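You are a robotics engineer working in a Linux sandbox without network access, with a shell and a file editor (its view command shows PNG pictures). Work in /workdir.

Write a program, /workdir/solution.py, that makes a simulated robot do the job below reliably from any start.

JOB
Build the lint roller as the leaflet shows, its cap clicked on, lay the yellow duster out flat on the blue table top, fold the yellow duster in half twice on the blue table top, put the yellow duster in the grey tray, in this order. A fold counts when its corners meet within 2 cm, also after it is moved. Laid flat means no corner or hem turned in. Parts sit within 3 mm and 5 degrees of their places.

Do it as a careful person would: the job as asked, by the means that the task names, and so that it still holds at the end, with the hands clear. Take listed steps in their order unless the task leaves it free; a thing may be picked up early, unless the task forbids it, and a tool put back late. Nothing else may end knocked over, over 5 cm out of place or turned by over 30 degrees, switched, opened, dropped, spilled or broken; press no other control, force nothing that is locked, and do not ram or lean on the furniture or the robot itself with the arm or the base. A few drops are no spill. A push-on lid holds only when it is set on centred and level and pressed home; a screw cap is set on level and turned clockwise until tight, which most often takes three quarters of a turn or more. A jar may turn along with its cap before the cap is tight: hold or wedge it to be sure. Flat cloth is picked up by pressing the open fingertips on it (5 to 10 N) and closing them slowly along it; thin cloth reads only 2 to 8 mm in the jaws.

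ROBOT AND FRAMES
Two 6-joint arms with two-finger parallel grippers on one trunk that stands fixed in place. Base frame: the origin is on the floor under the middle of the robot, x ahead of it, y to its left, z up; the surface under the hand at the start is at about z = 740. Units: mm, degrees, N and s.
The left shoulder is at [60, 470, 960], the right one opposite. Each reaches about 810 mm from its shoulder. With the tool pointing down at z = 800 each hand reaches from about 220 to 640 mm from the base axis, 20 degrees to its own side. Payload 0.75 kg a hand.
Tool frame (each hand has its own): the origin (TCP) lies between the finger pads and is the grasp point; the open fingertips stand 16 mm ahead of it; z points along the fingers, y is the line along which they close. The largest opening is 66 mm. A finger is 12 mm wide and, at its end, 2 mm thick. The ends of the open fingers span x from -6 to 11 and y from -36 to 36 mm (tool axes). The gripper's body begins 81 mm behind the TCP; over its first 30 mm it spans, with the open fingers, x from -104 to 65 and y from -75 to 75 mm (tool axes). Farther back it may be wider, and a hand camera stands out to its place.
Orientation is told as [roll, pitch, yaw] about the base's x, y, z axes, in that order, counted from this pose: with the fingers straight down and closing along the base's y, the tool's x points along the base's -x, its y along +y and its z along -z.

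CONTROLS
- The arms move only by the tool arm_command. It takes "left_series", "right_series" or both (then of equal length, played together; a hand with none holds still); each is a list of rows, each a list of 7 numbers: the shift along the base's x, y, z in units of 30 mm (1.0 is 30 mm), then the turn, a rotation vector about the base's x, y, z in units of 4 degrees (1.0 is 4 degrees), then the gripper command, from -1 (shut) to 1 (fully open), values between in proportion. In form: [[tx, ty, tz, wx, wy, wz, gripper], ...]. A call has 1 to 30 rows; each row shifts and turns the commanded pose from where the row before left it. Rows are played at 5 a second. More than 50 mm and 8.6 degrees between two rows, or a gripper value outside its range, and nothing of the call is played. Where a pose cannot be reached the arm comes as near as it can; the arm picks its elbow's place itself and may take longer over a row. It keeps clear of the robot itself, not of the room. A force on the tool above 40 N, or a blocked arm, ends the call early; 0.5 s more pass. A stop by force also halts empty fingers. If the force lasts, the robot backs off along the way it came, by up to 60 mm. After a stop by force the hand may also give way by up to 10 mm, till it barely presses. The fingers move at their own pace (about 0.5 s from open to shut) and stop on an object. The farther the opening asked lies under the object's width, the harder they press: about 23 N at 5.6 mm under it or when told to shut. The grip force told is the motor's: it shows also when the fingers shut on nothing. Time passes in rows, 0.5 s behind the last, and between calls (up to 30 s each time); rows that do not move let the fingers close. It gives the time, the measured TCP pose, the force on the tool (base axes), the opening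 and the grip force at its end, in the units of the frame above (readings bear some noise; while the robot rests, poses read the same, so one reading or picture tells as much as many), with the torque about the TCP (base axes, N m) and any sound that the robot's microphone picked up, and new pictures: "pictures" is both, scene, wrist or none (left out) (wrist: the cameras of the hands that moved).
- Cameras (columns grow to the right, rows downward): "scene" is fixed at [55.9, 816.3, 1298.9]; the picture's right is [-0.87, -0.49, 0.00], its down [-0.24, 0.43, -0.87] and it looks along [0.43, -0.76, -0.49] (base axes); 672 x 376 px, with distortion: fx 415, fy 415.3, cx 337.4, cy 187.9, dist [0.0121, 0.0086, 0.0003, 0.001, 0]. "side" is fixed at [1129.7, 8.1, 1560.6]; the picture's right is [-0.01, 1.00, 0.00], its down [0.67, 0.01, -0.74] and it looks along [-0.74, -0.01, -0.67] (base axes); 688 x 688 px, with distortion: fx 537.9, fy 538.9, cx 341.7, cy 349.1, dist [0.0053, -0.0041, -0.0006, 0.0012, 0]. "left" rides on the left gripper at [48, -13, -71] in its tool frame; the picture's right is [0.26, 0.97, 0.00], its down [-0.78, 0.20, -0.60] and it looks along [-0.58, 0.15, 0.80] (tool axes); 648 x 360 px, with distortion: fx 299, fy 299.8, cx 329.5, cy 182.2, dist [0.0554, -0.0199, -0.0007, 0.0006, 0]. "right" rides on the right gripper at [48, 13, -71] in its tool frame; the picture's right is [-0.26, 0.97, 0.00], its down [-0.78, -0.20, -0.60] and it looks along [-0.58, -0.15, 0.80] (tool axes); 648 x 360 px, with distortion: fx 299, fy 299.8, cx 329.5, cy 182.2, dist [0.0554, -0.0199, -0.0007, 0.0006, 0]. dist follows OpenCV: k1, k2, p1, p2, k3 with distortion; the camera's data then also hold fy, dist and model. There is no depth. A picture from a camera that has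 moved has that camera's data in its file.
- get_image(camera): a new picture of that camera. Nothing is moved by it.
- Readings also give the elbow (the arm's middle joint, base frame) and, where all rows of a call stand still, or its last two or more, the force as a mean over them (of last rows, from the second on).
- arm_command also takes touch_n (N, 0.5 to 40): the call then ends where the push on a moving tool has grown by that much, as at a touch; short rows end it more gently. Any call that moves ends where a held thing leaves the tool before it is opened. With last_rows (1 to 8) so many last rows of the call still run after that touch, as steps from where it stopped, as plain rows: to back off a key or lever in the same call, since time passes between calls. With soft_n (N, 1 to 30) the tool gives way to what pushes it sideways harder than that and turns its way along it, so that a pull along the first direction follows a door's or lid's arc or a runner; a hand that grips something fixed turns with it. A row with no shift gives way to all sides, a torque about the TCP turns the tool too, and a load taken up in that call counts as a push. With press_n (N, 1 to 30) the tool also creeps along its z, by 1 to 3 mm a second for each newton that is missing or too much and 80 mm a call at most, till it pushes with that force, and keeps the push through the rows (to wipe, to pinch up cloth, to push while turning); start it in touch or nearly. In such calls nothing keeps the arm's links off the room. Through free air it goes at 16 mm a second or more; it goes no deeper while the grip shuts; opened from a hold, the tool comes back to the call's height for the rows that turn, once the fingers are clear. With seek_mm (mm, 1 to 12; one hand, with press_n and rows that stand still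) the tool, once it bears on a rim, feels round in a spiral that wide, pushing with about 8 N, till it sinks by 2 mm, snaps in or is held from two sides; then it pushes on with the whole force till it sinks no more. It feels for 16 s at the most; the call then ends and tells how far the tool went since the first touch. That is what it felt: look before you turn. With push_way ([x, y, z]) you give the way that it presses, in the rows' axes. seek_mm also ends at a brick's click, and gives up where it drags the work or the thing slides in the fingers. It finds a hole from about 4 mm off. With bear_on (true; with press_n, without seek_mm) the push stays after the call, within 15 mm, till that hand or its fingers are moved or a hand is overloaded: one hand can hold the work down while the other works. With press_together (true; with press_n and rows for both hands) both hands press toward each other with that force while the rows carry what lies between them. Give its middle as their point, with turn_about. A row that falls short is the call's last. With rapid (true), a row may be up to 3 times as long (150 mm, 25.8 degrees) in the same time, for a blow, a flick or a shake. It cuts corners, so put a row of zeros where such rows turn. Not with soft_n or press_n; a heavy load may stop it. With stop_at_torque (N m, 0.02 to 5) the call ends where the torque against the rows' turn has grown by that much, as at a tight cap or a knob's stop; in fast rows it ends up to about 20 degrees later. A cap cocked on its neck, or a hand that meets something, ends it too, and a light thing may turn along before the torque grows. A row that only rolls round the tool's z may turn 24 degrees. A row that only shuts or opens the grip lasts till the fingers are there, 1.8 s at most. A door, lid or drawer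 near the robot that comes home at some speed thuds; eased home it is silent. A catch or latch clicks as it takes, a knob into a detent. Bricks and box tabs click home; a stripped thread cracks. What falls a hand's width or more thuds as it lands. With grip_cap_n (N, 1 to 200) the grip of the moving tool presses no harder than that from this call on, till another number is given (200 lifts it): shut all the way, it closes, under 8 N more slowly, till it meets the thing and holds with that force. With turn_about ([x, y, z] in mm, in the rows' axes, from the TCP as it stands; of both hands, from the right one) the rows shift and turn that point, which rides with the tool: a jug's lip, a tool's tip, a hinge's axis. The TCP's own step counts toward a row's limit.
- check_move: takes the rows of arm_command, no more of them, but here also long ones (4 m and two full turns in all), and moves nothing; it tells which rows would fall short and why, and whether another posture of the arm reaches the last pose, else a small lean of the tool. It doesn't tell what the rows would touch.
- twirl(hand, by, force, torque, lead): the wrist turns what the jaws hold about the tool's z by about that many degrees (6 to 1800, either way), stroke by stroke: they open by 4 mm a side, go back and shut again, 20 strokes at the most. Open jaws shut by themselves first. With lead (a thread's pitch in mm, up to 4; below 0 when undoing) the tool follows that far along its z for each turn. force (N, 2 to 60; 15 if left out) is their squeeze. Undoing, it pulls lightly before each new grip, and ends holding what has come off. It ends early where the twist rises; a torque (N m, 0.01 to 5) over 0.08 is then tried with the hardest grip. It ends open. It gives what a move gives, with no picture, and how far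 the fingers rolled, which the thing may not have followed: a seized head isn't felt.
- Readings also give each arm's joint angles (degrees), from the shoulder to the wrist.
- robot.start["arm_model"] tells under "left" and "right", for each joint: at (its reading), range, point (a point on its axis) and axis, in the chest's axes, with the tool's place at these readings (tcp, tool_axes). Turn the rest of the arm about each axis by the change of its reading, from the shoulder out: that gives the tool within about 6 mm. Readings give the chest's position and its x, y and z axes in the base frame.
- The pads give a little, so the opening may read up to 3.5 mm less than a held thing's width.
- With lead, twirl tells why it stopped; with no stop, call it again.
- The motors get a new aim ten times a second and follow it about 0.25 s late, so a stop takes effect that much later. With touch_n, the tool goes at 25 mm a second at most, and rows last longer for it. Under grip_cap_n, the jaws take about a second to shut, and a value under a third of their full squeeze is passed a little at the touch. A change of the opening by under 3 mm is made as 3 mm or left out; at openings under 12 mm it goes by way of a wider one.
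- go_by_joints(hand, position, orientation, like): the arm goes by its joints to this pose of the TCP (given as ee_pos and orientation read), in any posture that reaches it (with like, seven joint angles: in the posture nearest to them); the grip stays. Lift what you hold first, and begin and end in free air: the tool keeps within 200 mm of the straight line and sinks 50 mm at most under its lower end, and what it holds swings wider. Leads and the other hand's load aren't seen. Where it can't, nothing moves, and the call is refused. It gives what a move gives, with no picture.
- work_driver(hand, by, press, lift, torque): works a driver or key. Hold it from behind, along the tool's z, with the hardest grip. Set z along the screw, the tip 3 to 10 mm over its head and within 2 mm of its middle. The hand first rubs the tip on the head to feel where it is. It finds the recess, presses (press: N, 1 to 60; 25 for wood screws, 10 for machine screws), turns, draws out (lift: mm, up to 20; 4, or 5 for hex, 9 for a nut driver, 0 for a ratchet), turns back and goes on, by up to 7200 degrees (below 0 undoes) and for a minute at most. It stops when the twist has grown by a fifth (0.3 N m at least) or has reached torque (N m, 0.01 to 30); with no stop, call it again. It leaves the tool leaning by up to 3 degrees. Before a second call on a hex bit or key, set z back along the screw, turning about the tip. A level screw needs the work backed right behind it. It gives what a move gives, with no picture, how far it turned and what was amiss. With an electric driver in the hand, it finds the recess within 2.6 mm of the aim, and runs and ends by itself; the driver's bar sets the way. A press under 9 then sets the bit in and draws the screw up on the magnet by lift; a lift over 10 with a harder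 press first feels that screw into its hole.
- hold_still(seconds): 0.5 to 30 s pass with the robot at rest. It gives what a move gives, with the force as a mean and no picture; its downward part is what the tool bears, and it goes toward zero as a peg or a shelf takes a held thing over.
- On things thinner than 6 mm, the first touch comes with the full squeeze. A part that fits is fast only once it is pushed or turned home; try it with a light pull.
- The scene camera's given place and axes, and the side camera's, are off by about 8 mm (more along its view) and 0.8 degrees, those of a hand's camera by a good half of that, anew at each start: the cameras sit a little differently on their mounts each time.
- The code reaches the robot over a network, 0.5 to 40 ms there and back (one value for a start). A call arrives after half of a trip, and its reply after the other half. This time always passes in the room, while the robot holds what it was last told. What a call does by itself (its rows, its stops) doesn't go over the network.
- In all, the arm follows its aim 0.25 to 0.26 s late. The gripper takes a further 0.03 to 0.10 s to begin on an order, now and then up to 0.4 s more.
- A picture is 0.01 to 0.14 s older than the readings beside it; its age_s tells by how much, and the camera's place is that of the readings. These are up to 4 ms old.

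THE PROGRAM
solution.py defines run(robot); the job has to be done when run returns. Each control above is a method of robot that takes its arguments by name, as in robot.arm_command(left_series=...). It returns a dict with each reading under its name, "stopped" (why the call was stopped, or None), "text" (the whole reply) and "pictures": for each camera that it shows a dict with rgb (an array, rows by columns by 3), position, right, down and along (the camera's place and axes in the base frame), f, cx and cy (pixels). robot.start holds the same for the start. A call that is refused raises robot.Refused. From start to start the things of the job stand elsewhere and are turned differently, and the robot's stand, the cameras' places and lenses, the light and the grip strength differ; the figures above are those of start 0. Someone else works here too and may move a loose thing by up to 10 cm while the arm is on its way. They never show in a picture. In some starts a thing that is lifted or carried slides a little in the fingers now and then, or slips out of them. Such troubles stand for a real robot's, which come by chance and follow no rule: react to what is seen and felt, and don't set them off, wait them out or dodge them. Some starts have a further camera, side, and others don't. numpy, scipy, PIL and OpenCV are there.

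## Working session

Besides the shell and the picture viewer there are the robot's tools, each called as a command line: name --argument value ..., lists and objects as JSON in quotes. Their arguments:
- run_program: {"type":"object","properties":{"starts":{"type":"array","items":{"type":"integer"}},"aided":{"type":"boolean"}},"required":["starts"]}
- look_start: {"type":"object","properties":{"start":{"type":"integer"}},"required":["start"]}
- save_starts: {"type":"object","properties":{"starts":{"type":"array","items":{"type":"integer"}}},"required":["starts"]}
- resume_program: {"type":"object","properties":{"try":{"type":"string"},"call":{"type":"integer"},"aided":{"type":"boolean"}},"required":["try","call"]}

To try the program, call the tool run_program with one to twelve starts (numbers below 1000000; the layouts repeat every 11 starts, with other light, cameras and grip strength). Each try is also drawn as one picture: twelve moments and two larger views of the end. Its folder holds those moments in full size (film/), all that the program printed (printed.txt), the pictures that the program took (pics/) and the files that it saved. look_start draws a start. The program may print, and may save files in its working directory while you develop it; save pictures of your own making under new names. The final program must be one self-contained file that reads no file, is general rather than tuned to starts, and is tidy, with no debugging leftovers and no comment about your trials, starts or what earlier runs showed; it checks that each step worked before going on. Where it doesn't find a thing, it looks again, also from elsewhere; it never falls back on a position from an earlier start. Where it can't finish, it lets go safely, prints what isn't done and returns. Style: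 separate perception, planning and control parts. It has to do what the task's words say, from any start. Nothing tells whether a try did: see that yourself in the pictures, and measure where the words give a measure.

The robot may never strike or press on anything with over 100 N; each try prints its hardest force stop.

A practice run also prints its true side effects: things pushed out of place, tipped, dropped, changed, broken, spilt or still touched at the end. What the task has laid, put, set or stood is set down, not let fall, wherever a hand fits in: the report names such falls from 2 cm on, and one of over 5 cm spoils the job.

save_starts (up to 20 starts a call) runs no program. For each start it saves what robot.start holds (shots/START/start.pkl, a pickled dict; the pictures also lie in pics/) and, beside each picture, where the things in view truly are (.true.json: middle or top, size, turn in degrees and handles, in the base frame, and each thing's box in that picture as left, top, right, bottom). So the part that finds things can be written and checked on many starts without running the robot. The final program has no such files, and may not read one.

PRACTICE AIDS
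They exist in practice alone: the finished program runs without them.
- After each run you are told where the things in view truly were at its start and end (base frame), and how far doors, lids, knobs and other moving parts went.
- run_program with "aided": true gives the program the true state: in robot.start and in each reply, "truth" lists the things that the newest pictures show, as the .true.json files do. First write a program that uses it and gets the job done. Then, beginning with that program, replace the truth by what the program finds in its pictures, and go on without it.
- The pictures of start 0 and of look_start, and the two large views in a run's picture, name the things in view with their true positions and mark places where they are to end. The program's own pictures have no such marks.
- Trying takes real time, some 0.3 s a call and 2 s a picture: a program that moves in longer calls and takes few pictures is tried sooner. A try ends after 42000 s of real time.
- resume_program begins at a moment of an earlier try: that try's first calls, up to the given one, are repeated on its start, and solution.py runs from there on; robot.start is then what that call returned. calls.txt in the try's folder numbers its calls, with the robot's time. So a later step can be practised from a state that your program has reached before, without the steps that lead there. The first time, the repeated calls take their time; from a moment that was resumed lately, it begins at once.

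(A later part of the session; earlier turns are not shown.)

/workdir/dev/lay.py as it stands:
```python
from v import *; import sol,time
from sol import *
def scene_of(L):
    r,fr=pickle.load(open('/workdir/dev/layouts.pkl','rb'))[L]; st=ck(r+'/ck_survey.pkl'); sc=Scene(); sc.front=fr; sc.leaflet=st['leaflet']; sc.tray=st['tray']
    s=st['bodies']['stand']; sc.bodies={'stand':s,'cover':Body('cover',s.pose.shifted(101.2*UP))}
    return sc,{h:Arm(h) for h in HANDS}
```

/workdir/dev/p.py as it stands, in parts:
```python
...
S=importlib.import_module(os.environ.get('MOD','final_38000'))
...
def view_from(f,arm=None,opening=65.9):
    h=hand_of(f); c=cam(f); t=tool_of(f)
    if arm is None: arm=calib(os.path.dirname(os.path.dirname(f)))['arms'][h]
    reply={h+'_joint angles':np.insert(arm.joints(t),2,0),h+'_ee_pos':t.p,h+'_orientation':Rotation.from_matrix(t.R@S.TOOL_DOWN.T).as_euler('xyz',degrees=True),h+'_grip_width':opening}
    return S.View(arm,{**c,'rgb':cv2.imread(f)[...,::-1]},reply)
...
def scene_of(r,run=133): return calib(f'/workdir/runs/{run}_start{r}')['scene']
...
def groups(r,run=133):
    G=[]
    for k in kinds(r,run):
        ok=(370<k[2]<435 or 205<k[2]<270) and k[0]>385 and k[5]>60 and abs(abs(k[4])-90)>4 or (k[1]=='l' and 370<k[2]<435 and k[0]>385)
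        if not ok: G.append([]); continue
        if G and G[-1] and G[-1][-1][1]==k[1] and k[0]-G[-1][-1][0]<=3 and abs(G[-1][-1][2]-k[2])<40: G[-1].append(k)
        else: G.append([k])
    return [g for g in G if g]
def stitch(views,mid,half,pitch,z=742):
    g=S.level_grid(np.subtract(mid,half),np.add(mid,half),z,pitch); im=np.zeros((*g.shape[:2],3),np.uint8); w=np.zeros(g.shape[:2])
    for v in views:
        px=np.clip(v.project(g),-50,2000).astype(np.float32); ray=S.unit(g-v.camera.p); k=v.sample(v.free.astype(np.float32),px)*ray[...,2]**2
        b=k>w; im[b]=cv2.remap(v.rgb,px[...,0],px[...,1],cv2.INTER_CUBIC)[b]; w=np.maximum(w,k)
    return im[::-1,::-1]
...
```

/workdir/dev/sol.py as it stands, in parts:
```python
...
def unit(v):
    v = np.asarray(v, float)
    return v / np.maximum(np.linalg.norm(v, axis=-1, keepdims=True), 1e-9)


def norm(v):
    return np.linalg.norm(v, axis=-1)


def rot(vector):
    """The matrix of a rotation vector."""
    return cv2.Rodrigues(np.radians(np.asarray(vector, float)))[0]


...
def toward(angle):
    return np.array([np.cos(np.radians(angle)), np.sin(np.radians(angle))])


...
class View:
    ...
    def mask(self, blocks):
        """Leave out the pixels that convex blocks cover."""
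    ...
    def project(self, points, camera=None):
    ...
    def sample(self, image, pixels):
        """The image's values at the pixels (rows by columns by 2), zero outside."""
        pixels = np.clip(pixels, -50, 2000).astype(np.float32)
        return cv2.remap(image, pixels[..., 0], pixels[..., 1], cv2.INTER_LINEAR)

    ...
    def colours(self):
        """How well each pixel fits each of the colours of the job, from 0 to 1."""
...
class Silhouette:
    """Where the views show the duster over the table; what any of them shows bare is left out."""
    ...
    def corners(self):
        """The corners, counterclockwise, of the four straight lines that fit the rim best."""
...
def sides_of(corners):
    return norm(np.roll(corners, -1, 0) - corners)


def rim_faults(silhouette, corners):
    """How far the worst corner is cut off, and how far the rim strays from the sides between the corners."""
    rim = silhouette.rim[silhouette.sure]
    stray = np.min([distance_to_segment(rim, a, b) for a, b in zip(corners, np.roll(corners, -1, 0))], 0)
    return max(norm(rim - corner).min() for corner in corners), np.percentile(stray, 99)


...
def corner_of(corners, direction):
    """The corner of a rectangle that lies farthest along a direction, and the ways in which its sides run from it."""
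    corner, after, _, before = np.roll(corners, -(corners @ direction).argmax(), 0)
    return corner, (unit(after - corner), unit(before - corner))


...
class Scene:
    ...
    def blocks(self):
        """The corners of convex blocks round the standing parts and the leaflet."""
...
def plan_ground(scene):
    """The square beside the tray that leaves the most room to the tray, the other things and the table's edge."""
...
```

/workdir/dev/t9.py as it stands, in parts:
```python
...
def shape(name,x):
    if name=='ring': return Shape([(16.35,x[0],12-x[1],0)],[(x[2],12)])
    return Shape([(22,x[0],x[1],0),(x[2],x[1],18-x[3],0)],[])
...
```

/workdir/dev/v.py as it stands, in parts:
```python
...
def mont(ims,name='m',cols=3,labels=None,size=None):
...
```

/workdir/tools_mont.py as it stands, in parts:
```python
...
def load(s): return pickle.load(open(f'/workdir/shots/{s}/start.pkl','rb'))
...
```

```bash
cd /workdir; for d in runs/12[5-9]_* runs/13[01]_*; do echo "== $d"; grep -E "GAPS.*rel|=L " -B1 $d/out.txt | grep -v "^--" | sed -E 's/^\[[0-9]+\] t=[0-9]+ rt=[0-9]+ *//; s/GAPS \[.* ([0-9]+)\.\] rel/   G\1/' | sed -E '/G[0-9]|=L/! s/ \[\[.*top/ top/' | tr '\n' ' ' | sed 's/\]\] /]]\n/g' | cut -c1-150 | head -24; done
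```

```text
== runs/125_start114
== runs/126_start112
== runs/127_start114
level right 1.3:52 2.2:28 2.9:24 3.6:21 4.3:-2 =L pressed w 48.0 [ 448.3 -118.1  743.6] [[29, 20, 8], [22, 17, -2], [18, 19, -1], [18, 29, -3]]
gathered [4.0] [array([ 425. , -122.8,  745.5])] =L scooped w 3.3 [ 423.3 -122.1  749.2] [[5, 18, 8], [13, 9, -5], [10, 11, -4], [-1, 20, -4]]
=L towed w 2.6 [ 431.3 -389.   758.8] [[5, 19, 7], [-46, -176, -15], [-50, -175, -14], [1, 21, -5]]
=SWEPT top 778.0     G219 [[43, -89, 1], [-36, 99, -1], [-40, 98, 0], [32, -109, 0]]
=IRON top 778.0     G221 [[46, -89, 1], [-39, 99, -1], [-43, 98, 0], [36, -108, 0]]
=IRON top 777.0     G220 [[48, -88, 0], [-40, 98, -1], [-44, 98, 0], [36, -108, 0]]
== runs/128_start114
level right -0.0:57 1.2:41 2.1:28 2.9:25 3.2:-3 =L pressed w 59.6 [ 440.3 -112.7  743.4] [[41, 26, 14], [35, 24, 1], [31, 25, 1], [30, 35, 0]]
gathered [9.5] [array([ 409.1, -119.3,  743.6])] =L scooped w 4.2 [ 410.  -118.9  746.4] [[12, 27, 28], [10, 11, -4], [0, 26, 8], [7, 30, 25]]
=L towed w 4.0 [ 429.7 -384.8  762.3] [[6, 27, 30], [9, 8, -10], [0, 26, 9], [3, 29, 27]]
=SWEPT top 768.0     G29 [[18, 8, 1], [-8, 0, -1], [-10, 1, 1], [0, -10, -1]]
=IRON top 767.0     G31 [[19, 8, 4], [-8, 0, -2], [-11, 2, 0], [0, -10, -2]]
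=IRON top 766.0     G30 [[19, 8, 5], [-8, 0, -2], [-10, 2, 0], [0, -10, -2]]
=END top 766.0     G30 [[19, 8, 5], [-8, 0, -2], [-10, 2, 0], [0, -10, -2]]
== runs/129_start114
=L down w 4.0 [ 430.2 -385.1  750.2] [[1, 27, 32], [12, 10, 2], [1, 25, 9], [0, 28, 28]]
=L opened w 43.8 [ 448.4 -384.3  753.4] [[30, 25, 15], [26, 14, -4], [8, 31, -8], [25, 34, -6]]
=SWEPT top 773.0     G33 [[14, 5, 10], [2, 10, -8], [-16, -6, 0], [0, -10, -3]]
=IRON top 766.0     G35 [[18, 3, 1], [1, 8, -1], [-17, -2, 3], [-2, -9, -4]]
=IRON top 766.0     G35 [[17, 3, 1], [1, 9, -1], [-18, -1, 2], [-1, -10, -3]]
=END top 766.0     G35 [[17, 3, 1], [1, 9, -1], [-18, -1, 2], [-1, -10, -3]]
== runs/130_start114
slid top 781.0     G13 [[3, 4, 4], [2, 3, -6], [-1, 0, 4], [-3, -7, -2]]
=END top 780.0     G13 [[4, 3, 3], [2, 3, -6], [-2, 0, 5], [-4, -7, -1]]
== runs/131_start114
slid top 762.0     G15 [[-8, -1, 5], [0, -4, -2], [4, -2, -1], [4, 8, -3]]
scooped 5.1 top 780.0     G17 [[-8, -3, 6], [0, -4, -2], [4, -2, -1], [4, 9, -3]]
scooped 5.1 top 778.0     G18 [[-8, -6, 6], [1, -3, -2], [4, -1, -1], [2, 9, -3]]
scooped 5.1 top 781.0     G18 [[-7, -7, 6], [1, -2, -2], [4, 0, -1], [2, 9, -3]]
scooped 6.6 top 795.0     G19 [[-8, -8, 5], [2, -2, -2], [4, 0, -1], [2, 9, -3]]
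in top 802.0     G22 [[-11, -8, 6], [2, 0, -2], [4, -2, -1], [4, 8, -2]]
=IN top 770.0     G23 [[-12, -7, 6], [2, 0, -2], [4, -1, -1], [4, 9, -3]]
slid top 771.0     G15 [[-7, -2, 2], [-1, 2, 0], [1, -2, 0], [8, 2, 0]]
=END top 771.0     G15 [[-7, -2, 2], [-1, 1, 0], [1, -2, 0], [7, 2, 0]]
```

```bash
cd /workdir; cat dev/v.py | head -60; cat > dev/t72.py <<'E'
from p import *
for r in (124,127,128,129,130,132,135):
    G=groups(r)[-7:]
    print(r,[(g[0][0],len(g),g[0][2],g[0][3].tolist()) for g in G])
E
cd dev && python3 t72.py
```

```text
import pickle,cv2,numpy as np,glob,sys
class Pic(dict):
    def __getitem__(s,k):
        v=dict.__getitem__(s,k)
        return cv2.imdecode(v,1) if k=='rgb' and np.ndim(v)<3 else v
def logof(run):
    log=pickle.load(open(glob.glob(f'/workdir/runs/{run}*/log.pkl')[0],'rb'))
    for d in log:
        if d.get('pictures'): d['pictures']={c:Pic(p) for c,p in d['pictures'].items()}
    return log
def pics(log,cam=None):
    return [(i,c,p) for i,d in enumerate(log) for c,p in d.get('pictures',{}).items() if cam is None or c==cam or (isinstance(cam,tuple) and c in cam)]
def mont(ims,name='m',cols=3,labels=None,size=None):
    ims=[np.ascontiguousarray(i).copy() for i in ims]
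    if size is None: size=(ims[0].shape[1],ims[0].shape[0])
    ims=[cv2.resize(i,size,interpolation=cv2.INTER_AREA if i.shape[1]>size[0] else cv2.INTER_CUBIC) for i in ims]
    ims=[np.dstack([i]*3) if i.ndim==2 else i for i in ims]
    if labels is not None:
        for i,l in zip(ims,labels): cv2.putText(i,str(l),(5,20),0,0.6,(255,0,0),2)
    while len(ims)%cols: ims.append(np.zeros_like(ims[0]))
    m=np.vstack([np.hstack(ims[i:i+cols]) for i in range(0,len(ims),cols)])
    cv2.imwrite(f'/workdir/view/{name}.png',m[...,::-1])
def view_of(d,h):
    import sol
    a=sol.Arm(h); a.offsets=d['arms'][h][0]; a.mount=sol.Pose(*d['arms'][h][1])
    return sol.View(a,d['pictures'][h],d)
def draw(v,bodies,scale=3,crop=None,others=(),flats=False):
    import sol
    im=cv2.resize(v.rgb,None,fx=scale,fy=scale,interpolation=cv2.INTER_CUBIC)
    im=(255*(im/255.)**0.7).astype(np.uint8)
    for b,c in zip(bodies,[(255,0,0),(0,255,0),(0,0,255),(255,255,0),(255,0,255)]):
        p,_=sol.outline(v,b,others,flats)
        for u in v.project(b.pose.to_world(p)): cv2.circle(im,tuple(int(x) for x in (u+.5)*scale),1,c,-1)
    im=im[::-1,::-1]
    if crop: im=im[crop[1]*scale:crop[3]*scale,crop[0]*scale:crop[2]*scale]
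    return im
def ck(path):
    import sol
    st=pickle.load(open('/workdir/runs/'+path,'rb'))
    f=lambda x:(sol.Body(x[1],sol.Pose(*x[2])) if x[0]=='B' else sol.Pose(*x[1])) if isinstance(x,tuple) else x
    st['held']={h:f(b) for h,b in st['held'].items()}; st['bodies']={h:f(b) for h,b in st['bodies'].items()}; st['leaflet']=f(st['leaflet']); st['tray']=f(st['tray'])
    return st
np.set_printoptions(suppress=True,linewidth=200,precision=1)
def scatter(x,y,c,xr,yr,size=(760,170),step=None):
    im=np.full((size[1],size[0],3),255,np.uint8)
    f=lambda a,b:(int((a-xr[0])/(xr[1]-xr[0])*size[0]),int((yr[1]-b)/(yr[1]-yr[0])*size[1]))
    if step:
        for g in np.arange(np.ceil(yr[0]/step)*step,yr[1],step): cv2.line(im,f(xr[0],g),f(xr[1],g),(215,215,215)); cv2.putText(im,f'{g:.1f}',f(xr[0],g),0,.35,(0,0,0))
    for a,b,k in zip(x,y,c): cv2.circle(im,f(a,b),2,{'r':(255,0,0),'b':(0,0,255),'k':(0,0,0),'g':(0,160,0)}[k],-1)
    im[0]=0; im[:,0]=0
    return im
def film(runs,cams=('side',),after=32,cols=4,size=(380,320),crop=(130,250,510,570),sel=None):
    ims=[];lab=[]
    for r in runs:
        log=logof(r); P=[(log[i]['n'],c,p) for i,c,p in pics(log,cams) if log[i]['n']>after]
        if sel is not None: P=[P[k] for k in sel if -len(P)<=k<len(P)]
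        for n,c,p in P:
            im=np.asarray(p['rgb'])
            if c=='side': im=im[crop[1]:crop[3],crop[0]:crop[2]]
            elif c!='scene': im=im[::-1,::-1]
124 [(956, 1, 217, [346.0, -12.0]), (1003, 5, 418, [382.0, -275.0]), (1013, 1, 229, [450.0, 9.0]), (1027, 2, 402, [337.0, -100.0]), (1046, 2, 396, [331.0, -94.0]), (1068, 2, 391, [342.0, -383.0]), (1084, 2, 388, [328.0, -345.0])]
127 [(951, 1, 209, [283.0, 4.0]), (954, 1, 214, [288.0, 11.0]), (1002, 5, 419, [355.0, -305.0]), (1012, 1, 235, [357.0, -3.0]), (1027, 2, 399, [287.0, -137.0]), (1052, 2, 401, [272.0, -408.0]), (1068, 2, 401, [263.0, -370.0])]
128 [(1203, 5, 417, [366.0, -288.0]), (1213, 1, 231, [346.0, -20.0]), (1227, 2, 403, [329.0, -222.0]), (1247, 2, 402, [321.0, -213.0]), (1266, 2, 403, [323.0, -213.0]), (1289, 2, 403, [331.0, -497.0]), (1305, 2, 400, [320.0, -454.0])]
129 [(2294, 1, 228, [357.0, -16.0]), (2308, 2, 401, [346.0, -173.0]), (2326, 2, 401, [341.0, -164.0]), (2347, 2, 407, [344.0, -160.0]), (2367, 2, 399, [341.0, -165.0]), (2389, 2, 402, [336.0, -451.0]), (2405, 2, 401, [326.0, -412.0])]
130 [(2081, 1, 217, [346.0, -107.0]), (2125, 5, 410, [394.0, -300.0]), (2135, 1, 231, [450.0, 3.0]), (2149, 2, 393, [354.0, -171.0]), (2169, 2, 395, [348.0, -161.0]), (2195, 2, 399, [349.0, -463.0]), (2211, 2, 396, [343.0, -423.0])]
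132 [(1050, 3, 385, [286.0, -82.0]), (1155, 5, 415, [380.0, -295.0]), (1165, 1, 222, [359.0, -19.0]), (1181, 2, 401, [344.0, -117.0]), (1201, 2, 397, [339.0, -111.0]), (1226, 2, 395, [334.0, -403.0]), (1242, 2, 395, [326.0, -363.0])]
135 [(853, 1, 220, [314.0, -113.0]), (867, 1, 216, [322.0, -7.0]), (928, 5, 416, [382.0, -276.0]), (938, 1, 227, [402.0, 14.0]), (954, 2, 404, [339.0, -101.0]), (977, 2, 399, [340.0, -381.0]), (993, 2, 393, [327.0, -342.0])]
```

```bash
cd /workdir/dev; cat > t73.py <<'E'
from p import *
# packets: overview before tow, close-up, overview in tray
data=[]
for r in (124,127,128,129,130,132,135):
    G=groups(r); i=max(k for k,g in enumerate(G) if g[0][2]<300)
    for tag,g,z in (('pre',G[i-1][-2:],747),('tray',G[-2],751)):
        vs=[view_from(k[-1]) for k in g]
        for v in vs: v.mask(scene_of(r).blocks())
        sil=S.Silhouette(vs,*S.CLOTH_AREA,2.0,z); c=sil.corners()
        corner,ways=S.corner_of(c,S.toward(45 if tag=='pre' else 135))
        data.append((r,tag,[k[-1] for k in g],c,corner,ways,z))
        if tag=='pre': data.append((r,'close',[G[i][0][-1]],c,corner,ways,z))
pickle.dump(data,open('packets.pkl','wb'))
def rect(vs,corner,ways,z,lo=-20,hi=200):
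    s=np.arange(lo,hi,1.0); g=np.insert(corner+s[:,None,None]*ways[0]+s[:,None]*ways[1],2,z,2)
    im=np.zeros((*g.shape[:2],3),np.uint8); w=np.zeros(g.shape[:2])
    for v in vs:
        px=np.clip(v.project(g),-50,2000).astype(np.float32); ray=S.unit(g-v.camera.p); k=v.sample(v.free.astype(np.float32),px)*ray[...,2]**2
        b=k>w; im[b]=cv2.remap(v.rgb,px[...,0],px[...,1],cv2.INTER_CUBIC)[b]; w=np.maximum(w,k)
    return im
ims=[];lab=[]
for tag in ('pre','close','tray'):
  for r,t,fs,c,corner,ways,z in data:
    if t==tag: ims.append(rect([view_from(f) for f in fs],corner,ways,z+5)); lab.append(f'{r}{t}')
mont(ims,'m',7,lab)
E
python3 t73.py
```

```text
(no output)
```

View /workdir/view/m.png

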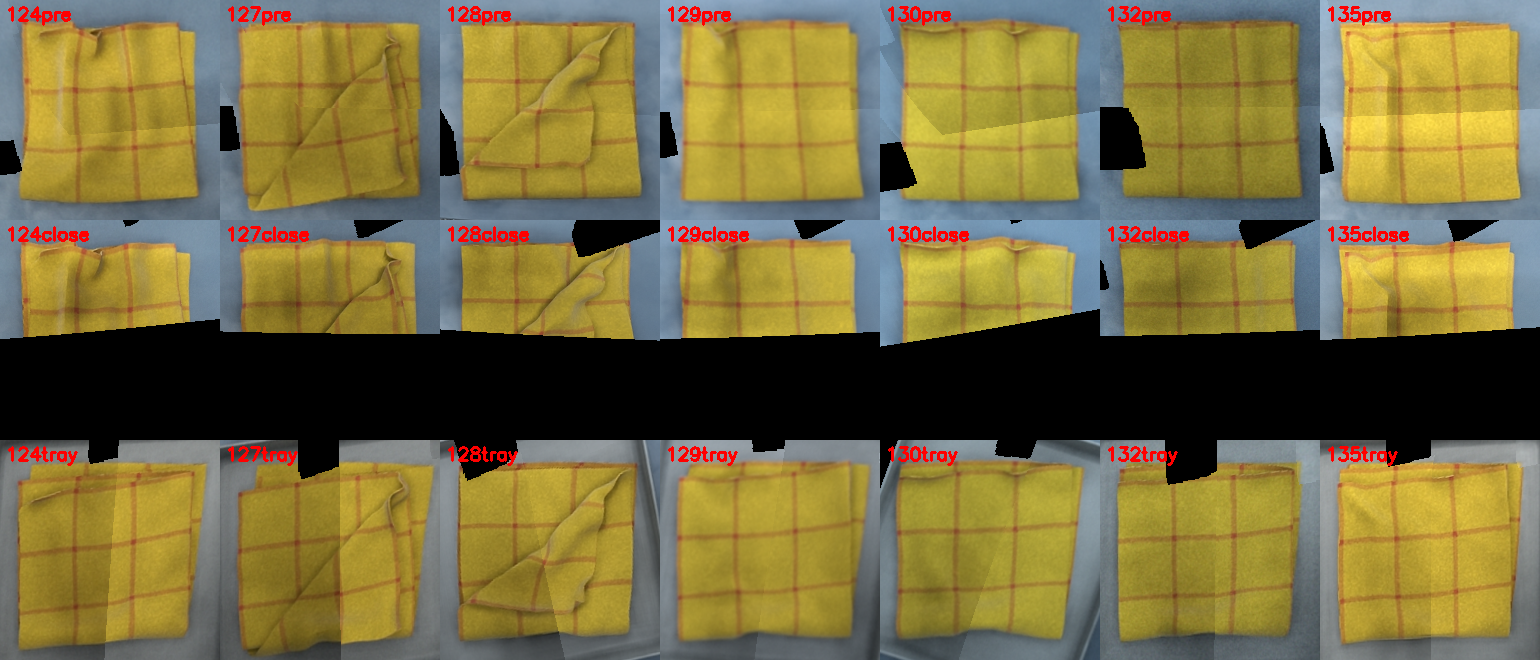

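```bash
cd /workdir/dev; cat > t74.py <<'E'
from p import *
from multiprocessing import Pool
def work(r):
    out=[]; sc=scene_of(r); last=-99
    for g in groups(r):
        if g[0][2]<300 or g[0][1]!='r' or len(g)<3: continue
        g=g[:3]
        vs=[view_from(k[-1]) for k in g]
        for v in vs: v.mask(sc.blocks())
        sil=S.Silhouette(vs,*S.CLOTH_AREA,2.0)
        if sil.area<0.75*350**2 or g[0][0]-last<30: continue
        last=g[0][0]; c=sil.corners(); cut,stray=S.rim_faults(sil,c)
        cs=[]
        for name,a in (('FL',45),('FR',-45),('NL',135),('NR',-135)):
            p,ways=S.corner_of(c,S.toward(a)); cs.append((name,p,S.norm(sil.rim[sil.sure]-p).min(),stitch(vs,p+30*sum(ways),50,1.0)))
        out.append(dict(r=r,n=last,fs=[k[-1] for k in g],sides=S.sides_of(c),cut=cut,stray=stray,cs=cs,c=c,im=stitch(vs,c.mean(0),200,2.5)))
    return out
F=sum(Pool(2).map(work,range(124,136)),[]); pickle.dump(F,open('flats133.pkl','wb'))
for r in range(124,136):
    print(r,' | '.join(f"{f['n']}:{'OK' if np.abs(f['sides']-353).max()<13 and f['cut']<12 and f['stray']<9 else ''} {f['sides'].min():.0f} s{f['stray']:.0f} "+' '.join(f'{n}{k:.0f}' for n,p,k,_ in f['cs'] if k>=10) for f in F if f['r']==r))
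E
time python3 t74.py
```

```text
124 617: 324 s6  | 726:OK 348 s4 FL11
125 677: 331 s7  | 782: 312 s29  | 887: 336 s6  | 1003: 326 s15 FL19 NL10 NR18 | 1110: 339 s6  | 1684: 340 s33 FL55 | 1791: 343 s10  | 2368: 338 s7  | 2473: 304 s6 
126 897: 348 s10 FL12 | 1000: 315 s15 FL22 | 1104: 347 s8 FL13 | 1214: 308 s13  | 1539: 332 s32 FL39 FR27 NL11 | 1643: 334 s25 FR13 NR27 | 1801: 307 s6  | 2198: 348 s12 FL24 | 2302: 347 s16 FL34 NL28 NR13 | 2410: 345 s12 FL23 | 2515: 307 s15 FL26
127 617: 318 s6 FR10 | 726:OK 349 s5 
128 821: 349 s8 FL13 NL11 | 936:OK 347 s5 
129 761:OK 345 s5  | 1399: 311 s19 FL18 | 1504:OK 348 s5  | 1913: 316 s7  | 2016:OK 346 s5 NL10
130 585: 321 s9  | 688:OK 344 s7  | 1015: 319 s5  | 1123:OK 343 s6  | 1489:OK 347 s4  | 1767: 341 s7 FL14 | 1872:OK 343 s5 
131 576: 348 s10 FL17 FR17 | 737: 336 s10 FL21 FR16 | 845:OK 348 s6 NR10 | 1979: 347 s20 NR26 | 2082: 318 s13 FR16 | 2190: 349 s9 NL12 NR15 | 2296: 342 s19 FR13 NL23 | 2401: 349 s20 NR28
132 647: 321 s4 FL12 | 805: 307 s7 FR11 | 914:OK 346 s6 NR11
133 787: 322 s21  | 938:OK 346 s7  | 1888: 324 s14 FL16 NR14 | 1993:OK 348 s6 FR12 | 2099: 349 s11 FL11 NR12 | 2204: 340 s12 FR13 | 2326: 331 s19 FL11 NR18 | 2433: 325 s16 FR13
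134 1170: 321 s9  | 1489: 316 s30  | 1648: 348 s14 FL20 | 1755: 313 s14 NL22 | 1863: 342 s16 FL28 | 2160: 312 s15 NL14 | 2267: 343 s18 FL31 | 2370: 304 s18 NL36 | 2476: 346 s16 FL31
135 639:OK 350 s5 
real	0m7.874s
user	0m14.071s
sys	0m0.584s
```

```bash
cd /workdir/dev; cat > t75.py <<'E'
from p import *
F=pickle.load(open('flats133.pkl','rb'))
G=[f for f in F if not(np.abs(f['sides']-353).max()<13 and f['cut']<12 and f['stray']<9)]
mont([f['im'] for f in G],'m',9,[f"{f['r']} {f['n']}" for f in G],size=(176,176)); print(len(G))
for f in F:
    p={n:q for n,q,_,_ in f['cs']}; sc=scene_of(f['r']); g=S.plan_ground(sc) if 'g%d'%f['r'] not in globals() else globals()['g%d'%f['r']]; globals()['g%d'%f['r']]=g
    print(f"{f['r']}/{f['n']} near {p['NL'][0]-g.near:.0f},{p['NR'][0]-g.near:.0f} far {p['FL'][0]-g.near:.0f},{p['FR'][0]-g.near:.0f}",end=' | ') if f['sides'].min()<340 else 0
E
python3 t75.py
```

```text
52
124/617 near 3,17 far 357,341 | 125/677 near 5,19 far 335,377 | 125/782 near 30,14 far 342,343 | 125/887 near 8,8 far 344,363 | 125/1003 near 26,-30 far 349,328 | 125/1110 near 6,5 far 345,358 | 125/1684 near -8,20 far 347,359 | 125/2368 near 10,5 far 348,358 | 125/2473 near 0,-0 far 304,325 | 126/1000 near 6,1 far 321,326 | 126/1214 near 12,-4 far 320,305 | 126/1539 near -11,-0 far 319,343 | 126/1643 near 7,-28 far 353,303 | 126/1801 near 4,11 far 324,318 | 126/2515 near 2,2 far 308,326 | 127/617 near 0,21 far 323,338 | 129/1399 near 4,17 far 338,327 | 129/1913 near 6,6 far 331,322 | 130/585 near 1,-2 far 326,318 | 130/1015 near -0,0 far 322,319 | 131/737 near 13,25 far 356,380 | 131/2082 near -0,14 far 315,365 | 132/647 near 8,17 far 328,344 | 132/805 near 10,2 far 327,308 | 133/787 near 22,7 far 344,344 | 133/1888 near 8,7 far 333,346 | 133/2326 near -5,-3 far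 324,353 | 133/2433 near 24,25 far 355,350 | 134/1170 near 10,-1 far 359,318 | 134/1489 near 5,39 far 359,355 | 134/1755 near -11,8 far 326,321 | 134/2160 near 3,2 far 326,313 | 134/2370 near -25,14 far 329,318 | 
```

View /workdir/view/m.png

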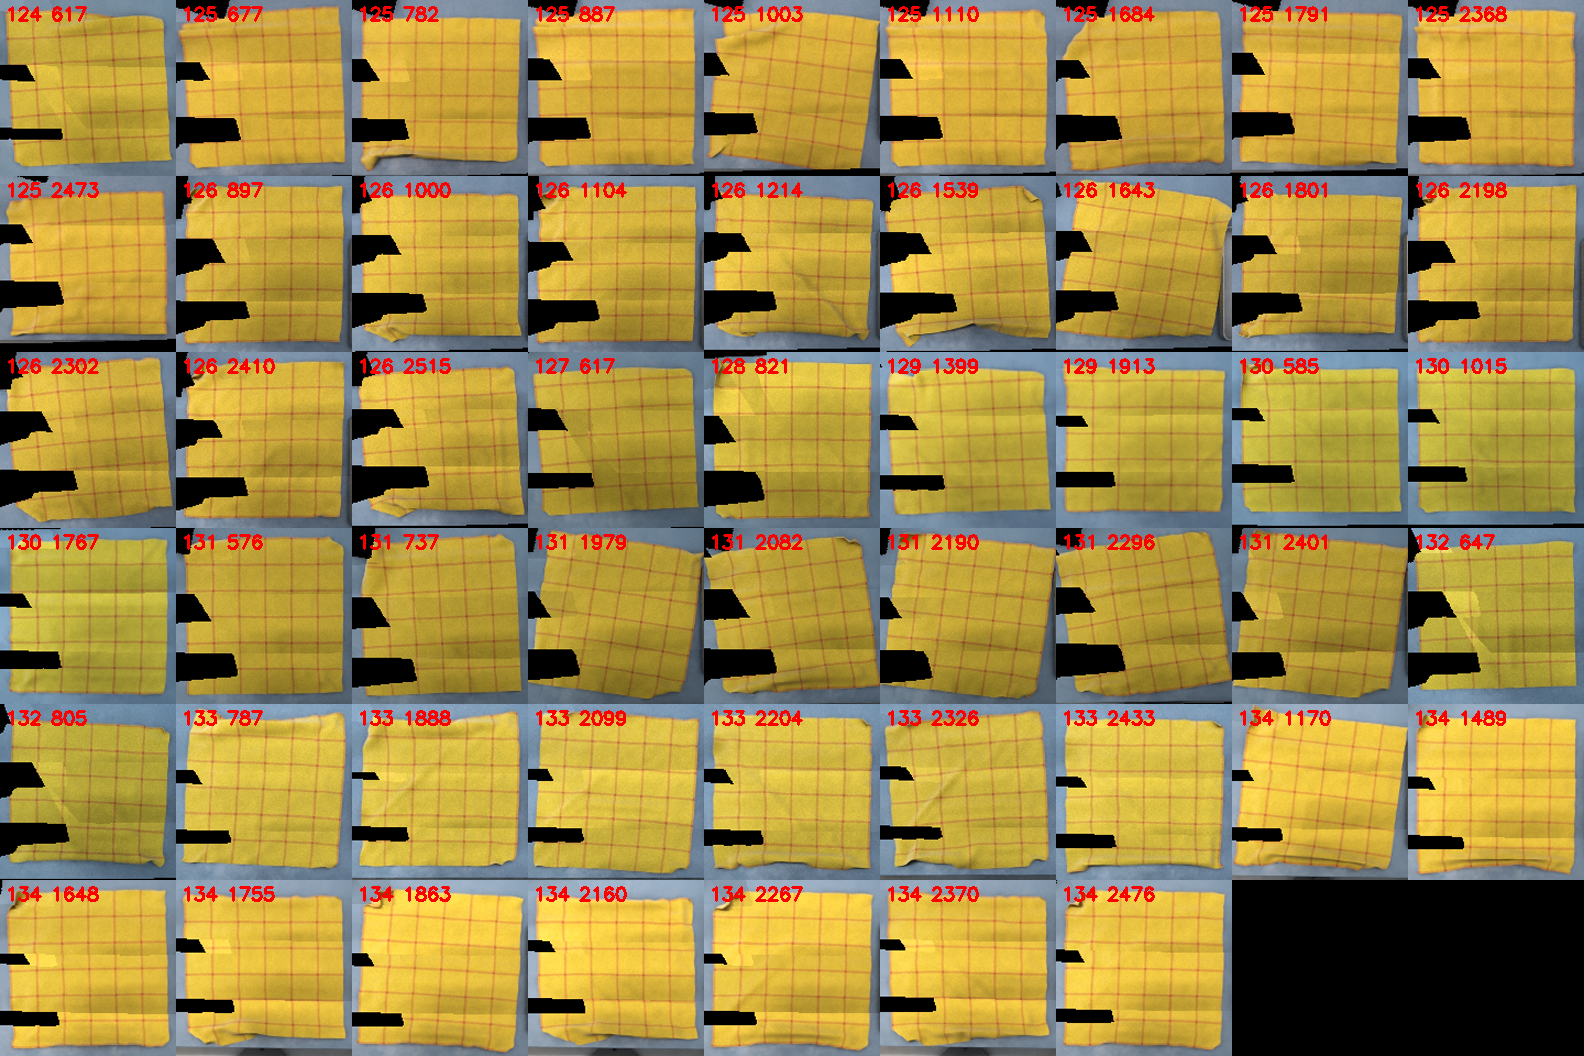

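```bash
cd /workdir; cat > solution.py <<'E'
import time
def run(robot):
    a=time.time()
    for _ in range(4): robot.get_image(camera="left")
    print(round(a%1000), round(time.time()%1000))
E
```

```text
(no output)
```

resume_program --try "133_start124" --call 1

```text
start 124: the program ran to its end; ended at 3 s after 4 calls; force stops 0; side effects: none; picture: runs/135_start124/film.png
truly, at the start (base frame, mm): roller drum middle [322.0, 168.0, 784.0], turned -48.0 degrees; bearing ring middle [306.0, 338.0, 746.0], turned -147.0 degrees; fresh lint roll middle [402.0, 222.0, 790.0], turned 15.0 degrees; roller cover middle [610.0, 371.0, 802.0], turned -35.0 degrees; roller end cap middle [212.0, 192.0, 749.0], turned 137.0 degrees; yellow duster middle [517.0, -117.0, 762.0], its own corners [[605.0, -31.0, 768.0], [506.0, -91.0, 741.0], [398.0, -151.0, 741.0], [585.0, -128.0, 768.0]], 20% lying open; blue table top top [560.0, -45.0, 740.0], turned -90.0 degrees; tray top [390.0, -390.0, 744.0], turned -90.0 degrees; lint roller handle middle [490.0, 225.0, 849.0], turned -90.0 degrees
truly, at the end (base frame, mm): roller drum middle [322.0, 168.0, 784.0], turned -48.0 degrees; bearing ring middle [306.0, 338.0, 746.0], turned -147.0 degrees; fresh lint roll middle [402.0, 222.0, 790.0], turned 15.0 degrees; roller cover middle [610.0, 371.0, 802.0], turned -35.0 degrees; roller end cap middle [212.0, 192.0, 749.0], turned 137.0 degrees; yellow duster middle [517.0, -117.0, 762.0], its own corners [[605.0, -31.0, 768.0], [506.0, -91.0, 741.0], [398.0, -151.0, 741.0], [585.0, -128.0, 768.0]], 20% lying open; blue table top top [560.0, -45.0, 740.0], turned -90.0 degrees; tray top [390.0, -390.0, 744.0], turned -90.0 degrees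; lint roller handle middle [490.0, 225.0, 849.0], turned -90.0 degrees; grey tray middle [390.0, -390.0, 755.0], turned -90.0 degrees
216 217
```

resume_program --try "133_start125" --call 1

```text
start 125: the program ran to its end; ended at 2 s after 4 calls; force stops 0; side effects: none; picture: runs/136_start125/film.png
truly, at the start (base frame, mm): roller drum middle [251.0, 101.0, 784.0], turned -35.0 degrees; bearing ring middle [523.0, 111.0, 746.0], turned -113.0 degrees; fresh lint roll middle [421.0, 366.0, 790.0], turned -69.0 degrees; roller cover middle [262.0, 370.0, 802.0], turned 33.0 degrees; roller end cap middle [434.0, 210.0, 749.0], turned 3.0 degrees; yellow duster middle [494.0, -39.0, 763.0], its own corners [[543.0, 60.0, 745.0], [477.0, -35.0, 741.0], [392.0, -90.0, 742.0], [566.0, -65.0, 742.0]], 18% lying open; blue table top top [560.0, 5.0, 740.0], turned -90.0 degrees; tray top [390.0, -340.0, 744.0], turned -90.0 degrees; lint roller handle middle [490.0, 275.0, 849.0], turned -90.0 degrees; grey tray middle [390.0, -340.0, 755.0], turned -90.0 degrees; leaflet middle [713.0, 274.0, 873.0], turned -107.0 degrees
truly, at the end (base frame, mm): roller drum middle [251.0, 101.0, 784.0], turned -35.0 degrees; bearing ring middle [523.0, 111.0, 746.0], turned -113.0 degrees; fresh lint roll middle [421.0, 366.0, 790.0], turned -69.0 degrees; roller cover middle [262.0, 370.0, 802.0], turned 33.0 degrees; roller end cap middle [434.0, 210.0, 749.0], turned 3.0 degrees; yellow duster middle [494.0, -39.0, 763.0], its own corners [[543.0, 60.0, 745.0], [477.0, -35.0, 741.0], [392.0, -90.0, 742.0], [566.0, -65.0, 742.0]], 18% lying open; blue table top top [560.0, 5.0, 740.0], turned -90.0 degrees; tray top [390.0, -340.0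, 744.0], turned -90.0 degrees; lint roller handle middle [490.0, 275.0, 849.0], turned -90.0 degrees; grey tray middle [390.0, -340.0, 755.0], turned -90.0 degrees; leaflet middle [713.0, 274.0, 873.0], turned -107.0 degrees
238 240
```

```bash
cd /workdir; cp final_38000.py solution.py; cat dev/hooks.py | head -80; wc -l dev/dry7.py; head -60 dev/dry7.py
```

```text
# ---------------- development hooks (never in the final file) ----------------
import sys, pickle, time, traceback, os
np.set_printoptions(suppress=True, linewidth=200, precision=1)
NAMES={'lint roller handle':'stand','bearing ring':'ring','roller drum':'drum','fresh lint roll':'roll','roller end cap':'cap','roller cover':'cover','yellow duster':'duster','grey tray':'tray','leaflet':'leaflet'}
class Spy:
    def __init__(s, robot):
        s.r=robot; s.start=robot.start; s.Refused=robot.Refused; s.log=[]; s.truth={}; s.n=0; s.t0=time.time(); s.keep('start',{},robot.start)
    def keep(s,name,kw,r):
        d={k:v for k,v in r.items() if k!='text'}; d['call']=name; d['n']=s.n; d['kw']=kw
        f=sys._getframe(2); tags=[]
        while f and f.f_code.co_name!='run': tags.append(f.f_code.co_name); f=f.f_back
        d['tag']='/'.join(tags[::-1])
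        if RIG[0] is not None: d['arms']={h:(a.offsets.copy(),tuple(a.mount)) for h,a in RIG[0].arms.items()}
        if d.get('pictures'): d['pictures']={c:{**p,'rgb':cv2.imencode('.jpg',np.asarray(p['rgb']),[1,95,cv2.IMWRITE_JPEG_SAMPLING_FACTOR,cv2.IMWRITE_JPEG_SAMPLING_FACTOR_444])[1]} for c,p in d['pictures'].items()}
        s.log.append(d)
        for t in r.get('truth',[]):
            if t['name'] in NAMES: s.truth[NAMES[t['name']]]=t
        if r.get('stopped') or r.get('heard'): print(f'  [{s.n}] {d["tag"]} stop:',r.get('stopped'),'| sound:',r.get('heard'))
    def __getattr__(s,name):
        def call(**kw):
            r=getattr(s.r,name)(**kw); s.n+=1; s.keep(name,kw,r); return r
        return call
RIG=[None]; SPY=[None]
def note(*a): print(f'[{SPY[0].n}] t={RIG[0].reply["time_s"]:.0f} rt={time.time()-SPY[0].t0:.0f}',*a)
def plain(x):
    if isinstance(x,Body): return ('B',x.name,tuple(x.pose))
    if isinstance(x,Pose): return ('P',tuple(x))
    return x
def unplain(x):
    if isinstance(x,tuple) and isinstance(x[0],str): return Body(x[1],Pose(*x[2])) if x[0]=='B' else Pose(*x[1])
    return x
def checkpoint(rig,name):
    st=dict(n=SPY[0].n,arms={h:(a.offsets,tuple(a.mount)) for h,a in rig.arms.items()},openings=dict(rig.openings),held={h:plain(b) for h,b in rig.held.items()},
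            bodies={n:plain(b) for n,b in rig.scene.bodies.items()},leaflet=plain(rig.scene.leaflet),tray=plain(rig.scene.tray),front=rig.scene.front)
    pickle.dump(st,open(f'ck_{name}.pkl','wb')); note('checkpoint',name)
def restore(rig,path):
    st=pickle.load(open(path,'rb'))
    for h,(o,m) in st['arms'].items(): rig.arms[h].offsets=o; rig.arms[h].mount=Pose(*m)
    rig.openings=st['openings']; rig.held={h:unplain(b) for h,b in st['held'].items()}
    rig.scene.bodies={n:unplain(b) for n,b in st['bodies'].items()}; rig.scene.leaflet=unplain(st['leaflet']); rig.scene.tray=unplain(st['tray'])
    SPY[0].n=st['n']; rig.scene.front=st.get('front') or rig.scene.bodies['stand'].pose.p[0]-280
def run(robot):
    sys.stdout=open('out.txt','w',buffering=1)
    spy=SPY[0]=Spy(robot); rig=RIG[0]=Rig(spy)
    try: main(rig,spy)
    except Exception: traceback.print_exc(file=sys.stdout)
    pickle.dump(spy.log,open('log.pkl','wb'))
69 dev/dry7.py
from lay import *
import sys,inspect,traceback
from copy import copy
sol.note=lambda *a:(print('    height',a[2]) if a and isinstance(a[0],Line) else None); sol.duster=lambda *a,**k:np.zeros((4,3)); sol.closeup=sol.gaps=lambda *a:None; sol.checkpoint=lambda *a:None; sol.LAST=[0]
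class Dry(Rig):
    def __init__(s,L):
        s.scene,s.arms=scene_of(L); s.p=dict(PARKED); s.openings=dict.fromkeys(HANDS,OPEN); s.held=dict.fromkeys(HANDS); s.w={}
    def pose(s,h): return s.p[h]
    def width(s,h): return max(s.openings[h],3)
    def torque(s,h): return np.zeros(3)
    def force(s,h): return np.zeros(3)
    def look(s,h,**k): return None
    def play(s,paths,rest=1,opening=None,gradually=False,**o):
        tag='/'.join(f.function for f in inspect.stack(0)[1:6][::-1] if f.function not in('<module>','move_all','move','lead','grip','settle','one'))
        for h in paths:
            if opening is not None: s.openings[h]=opening
        for i in range(max(map(len,paths.values()))):
            for h,p in paths.items():
                if i<len(p): s.p[h]=p[i]
            s.scene.arms={h:s.arms[h].capsules(s.p[h]) for h in HANDS}; bare=copy(s.scene); bare.arms={}
            for h,p in paths.items():
                if i>=len(p): continue
                pts=hand_points(s.arms[h],s.width(h))[::2]; t=tuple(int(x) for x in s.tips(h))
                skip=['tray'] if s.scene.in_tray([s.tips(h)],20) else []
                for k,v,lim in (('room',bare.room(s.arms[h],p[i],pts,skip),8),('arms',s.scene.room(s.arms[h],p[i],pts,skip),-12),('lee',s.arms[h].leeway(p[i]),1.5)):
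                    if v<lim: s.w[tag,h,k]=min(s.w.get((tag,h,k),(999,)),(round(v),t,round(lean_of(p[i]))))
    def flush(s,tag):
        for k,v in s.w.items(): print('   ',tag,*k,v)
        s.w={}
sol.see_corner=lambda rig,hand,guess,ways,**o:guess
sol.find_line=lambda *a:None
sol.see_far_edge=lambda rig,line,ends:ends
sol.locate_tray=lambda rig:None
def rect(c,a,b,ang=0): return np.array([c+s*a/2*toward(ang)+t*b/2*toward(ang+90) for s,t in((-1,-1),(1,-1),(1,1),(-1,1))])
R=[None]
def lar(rig,centre,size,z=0):
    for ahead in ((-130,0,130) if size[0]>200 else (-70,70)):
        pose=plan_gaze(rig.scene,rig.arms['right'],centre+[ahead,0],400,15)
        if pose is None: print('    no gaze',centre+[ahead,0])
        else: rig.travel('right',pose,opening=OPEN)
    return R[0].pop(0) if len(R[0])>1 else R[0][0]
sol.look_at_rectangle=lar
def one(L,dy=0):
    d=Dry(L); sp=Spreading(d); sc=d.scene
    print('L',L,'front',round(sc.front),'near',round(sp.ground.near),'mid',round(sp.middle),'handle',sc.bodies['stand'].pose.p[:2].round(),'leaflet',sc.leaflet.p[:2].round(),round(heading(sc.leaflet.R[:,0])),flush=True)
    def step(tag,f):
        try: r=f()
        except Setback as e: print('   ',tag,'SETBACK',e,[x.name for x in traceback.extract_tb(sys.exc_info()[2])][2:]); r=None; d.p=dict(PARKED)
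        d.flush(tag); return r
    for hx in (125,160):
        park(d); step(f'layflat{hx}',lambda:sp.lay_flat({h:np.array([sp.near+hx,sp.middle+dy+175*s]) for h,s in SIDES.items()}))
    c=np.array([sp.ground.near+178,sp.middle+dy]); R[0]=[rect(c,350,350)]
    print('    cloth room',sc.distance(np.insert(np.vstack([np.linspace(a,b,20) for a,b in zip(R[0][0],np.roll(R[0][0],1,0))]),2,CLOTH_Z,1),['tray']).min().round())
    c=step('fold1',lambda:fold(d,c,1)); c=np.array([385,sp.middle+dy-5]); R[0]=[rect(c,175,350)]
    c=step('turn',lambda:turn_strip(d,c)); print('    turned',c,sol.LAST[0])
    if c is None: return
    ang=ANG[0]; R[0]=[rect(c,350,175,ang)]
    c2=step('fold2',lambda:fold(d,c,2)); print('    packet',c2,ang)
    c2=np.array([395,c[1]]) if c2 is None else c2
    ready=sc.tray.p[:2]+275*sc.tray.R[:2,1]; R[0]=[rect(c2,175,175,ang),rect(ready,175,175),rect(sc.tray.p[:2],175,175)]
```

```bash
cd /workdir; sed -n 1,110p src/c_scene.py | grep -n -A22 "def in_tray\|def blocks" | head -60; cat dev/sol.py | head -5; cat dev/lay.py | head -30; grep -n "smooth" src/b_vision.py | head -4; cat > dev/t76.py <<'E'
from p import *
from itertools import product
D=pickle.load(open('packets.pkl','rb')); SP=S.LINE_SPACING
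def pattern(views,corner,ways,z):
    cells=np.moveaxis(np.mgrid[0:176.0,0:176.0],0,-1); grid=np.insert(corner+cells@np.array(ways),2,z,2)
    reds,weights=[],[]
    for view in views:
        px=view.project(grid)
        red=view.sample(np.log((view.smooth[...,0]+8)/(view.smooth[...,1]+8)),px)
        reds.append(cv2.morphologyEx(cv2.GaussianBlur(red,(0,0),1.2),cv2.MORPH_TOPHAT,np.ones((15,15))))
        weights.append(cv2.erode(view.sample(view.colours['yellow']*view.free,px),np.ones((9,9)))/S.norm(grid-view.camera.p))
    red=np.choose(np.argmax(weights,0),reds); seen=np.max(weights,0)>0.001
    red=(red-np.median(red[seen]))*seen
    lines=np.array([(k*SP,s) for k in (1,2) for s in range(10,150,2)]); lines=np.vstack([lines,lines[:,::-1]])
    def at(f): return (lines@S.rot([0,0,f[2]])[:2,:2]+f[:2]).round().astype(int).clip(0,175)
    fit=max(product(range(-10,36,1),range(-10,36,1),range(-7,8)),key=lambda f:red[tuple(at(f).T)].sum())
    on=red[tuple(at(fit).T)]; own=(cells-fit[:2])@S.rot([0,0,-fit[2]])[:2,:2]
    plain=(np.abs(own%SP-SP/2)<SP/2-11).all(-1)&(own>0).all(-1)
    return fit,np.median(on),np.mean(on>0.3*np.median(on)),np.sort(red[plain])[-60:].mean()/np.median(on),np.sort(red[plain])[-300:].mean()/np.median(on),red,plain
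if __name__=='__main__':
  ims=[];lab=[]
  for tag in ('pre','tray'):
    for r,t,fs,c,corner,ways,z in D:
      if t==tag:
        vs=[view_from(f) for f in fs]; fit,m,cov,st,st2,red,plain=pattern(vs,corner,ways,z+5); print(r,t,fit,f'{m:.3f} cov {cov:.2f} stray {st:.2f} {st2:.2f}',S.sides_of(c))
        g=(red/m*150+40).clip(0,255).astype(np.uint8); ims.append(np.dstack([g,g,np.where(plain,g,g//2+80).astype(np.uint8)])); lab.append(f'{r}')
  mont(ims,'m',7,None)
E
cd dev; time python3 t76.py
```

```text
"""Build a lint roller, then spread a duster, fold it twice and put it in a tray.

The program has five parts: geometry, perception, planning, control and the job.
Lengths are in mm and angles in degrees, in the robot's base frame unless told otherwise.
"""
from v import *; import sol,time
from sol import *
def scene_of(L):
    r,fr=pickle.load(open('/workdir/dev/layouts.pkl','rb'))[L]; st=ck(r+'/ck_survey.pkl'); sc=Scene(); sc.front=fr; sc.leaflet=st['leaflet']; sc.tray=st['tray']
    s=st['bodies']['stand']; sc.bodies={'stand':s,'cover':Body('cover',s.pose.shifted(101.2*UP))}
    return sc,{h:Arm(h) for h in HANDS}
32:        self.smooth = cv2.GaussianBlur(self.rgb.astype(np.float32), (0, 0), 0.6)
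36:        self.crispness = crispness(self.smooth)
91:            red, green, blue = np.moveaxis(np.log(self.smooth + 8), 2, 0)
121:        profile = sum(self.sample(self.smooth, line + k * along) for k in (-1, 0, 1)) / 3
124 pre (14, -6, -2) 0.109 cov 0.91 stray 1.06 0.55 [175.5 170.5 180.1 174.4]
127 pre (10, 32, -4) 0.084 cov 0.77 stray 1.41 1.29 [170.6 173.  188.4 179.4]
128 pre (2, 21, 1) 0.013 cov 0.61 stray 10.28 9.26 [174.  169.  175.8 178.8]
129 pre (10, -2, -2) 0.093 cov 0.98 stray 0.62 0.19 [175.7 173.1 179.3 177.8]
130 pre (8, 5, 1) 0.092 cov 0.93 stray 0.05 0.03 [177.3 170.8 176.5 175.6]
132 pre (8, -1, -1) 0.115 cov 0.97 stray 0.12 0.09 [174.  173.2 174.1 178.3]
135 pre (14, -2, -2) 0.103 cov 1.00 stray 1.07 0.44 [176.1 174.1 182.8 177.3]
124 tray (31, -5, -1) 0.106 cov 0.82 stray 1.10 0.84 [166.3 172.  188.4 187.6]
127 tray (24, 31, -5) 0.090 cov 0.72 stray 1.43 1.32 [170.2 169.5 191.8 196.1]
128 tray (7, -3, 0) 0.082 cov 0.57 stray 2.70 1.67 [170.7 170.  176.1 176.6]
129 tray (18, -5, -2) 0.100 cov 0.98 stray 0.07 0.04 [171.3 172.  191.9 177.8]
130 tray (13, -4, -1) 0.108 cov 0.97 stray 0.06 0.04 [164.2 168.6 185.2 176.1]
132 tray (21, -7, -2) 0.111 cov 0.95 stray 0.12 0.09 [170.6 168.8 183.1 175.5]
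135 tray (22, -6, -3) 0.113 cov 0.97 stray 0.06 0.04 [170.8 172.6 184.6 179.1]
real	0m8.620s
user	0m8.682s
sys	0m0.067s
```

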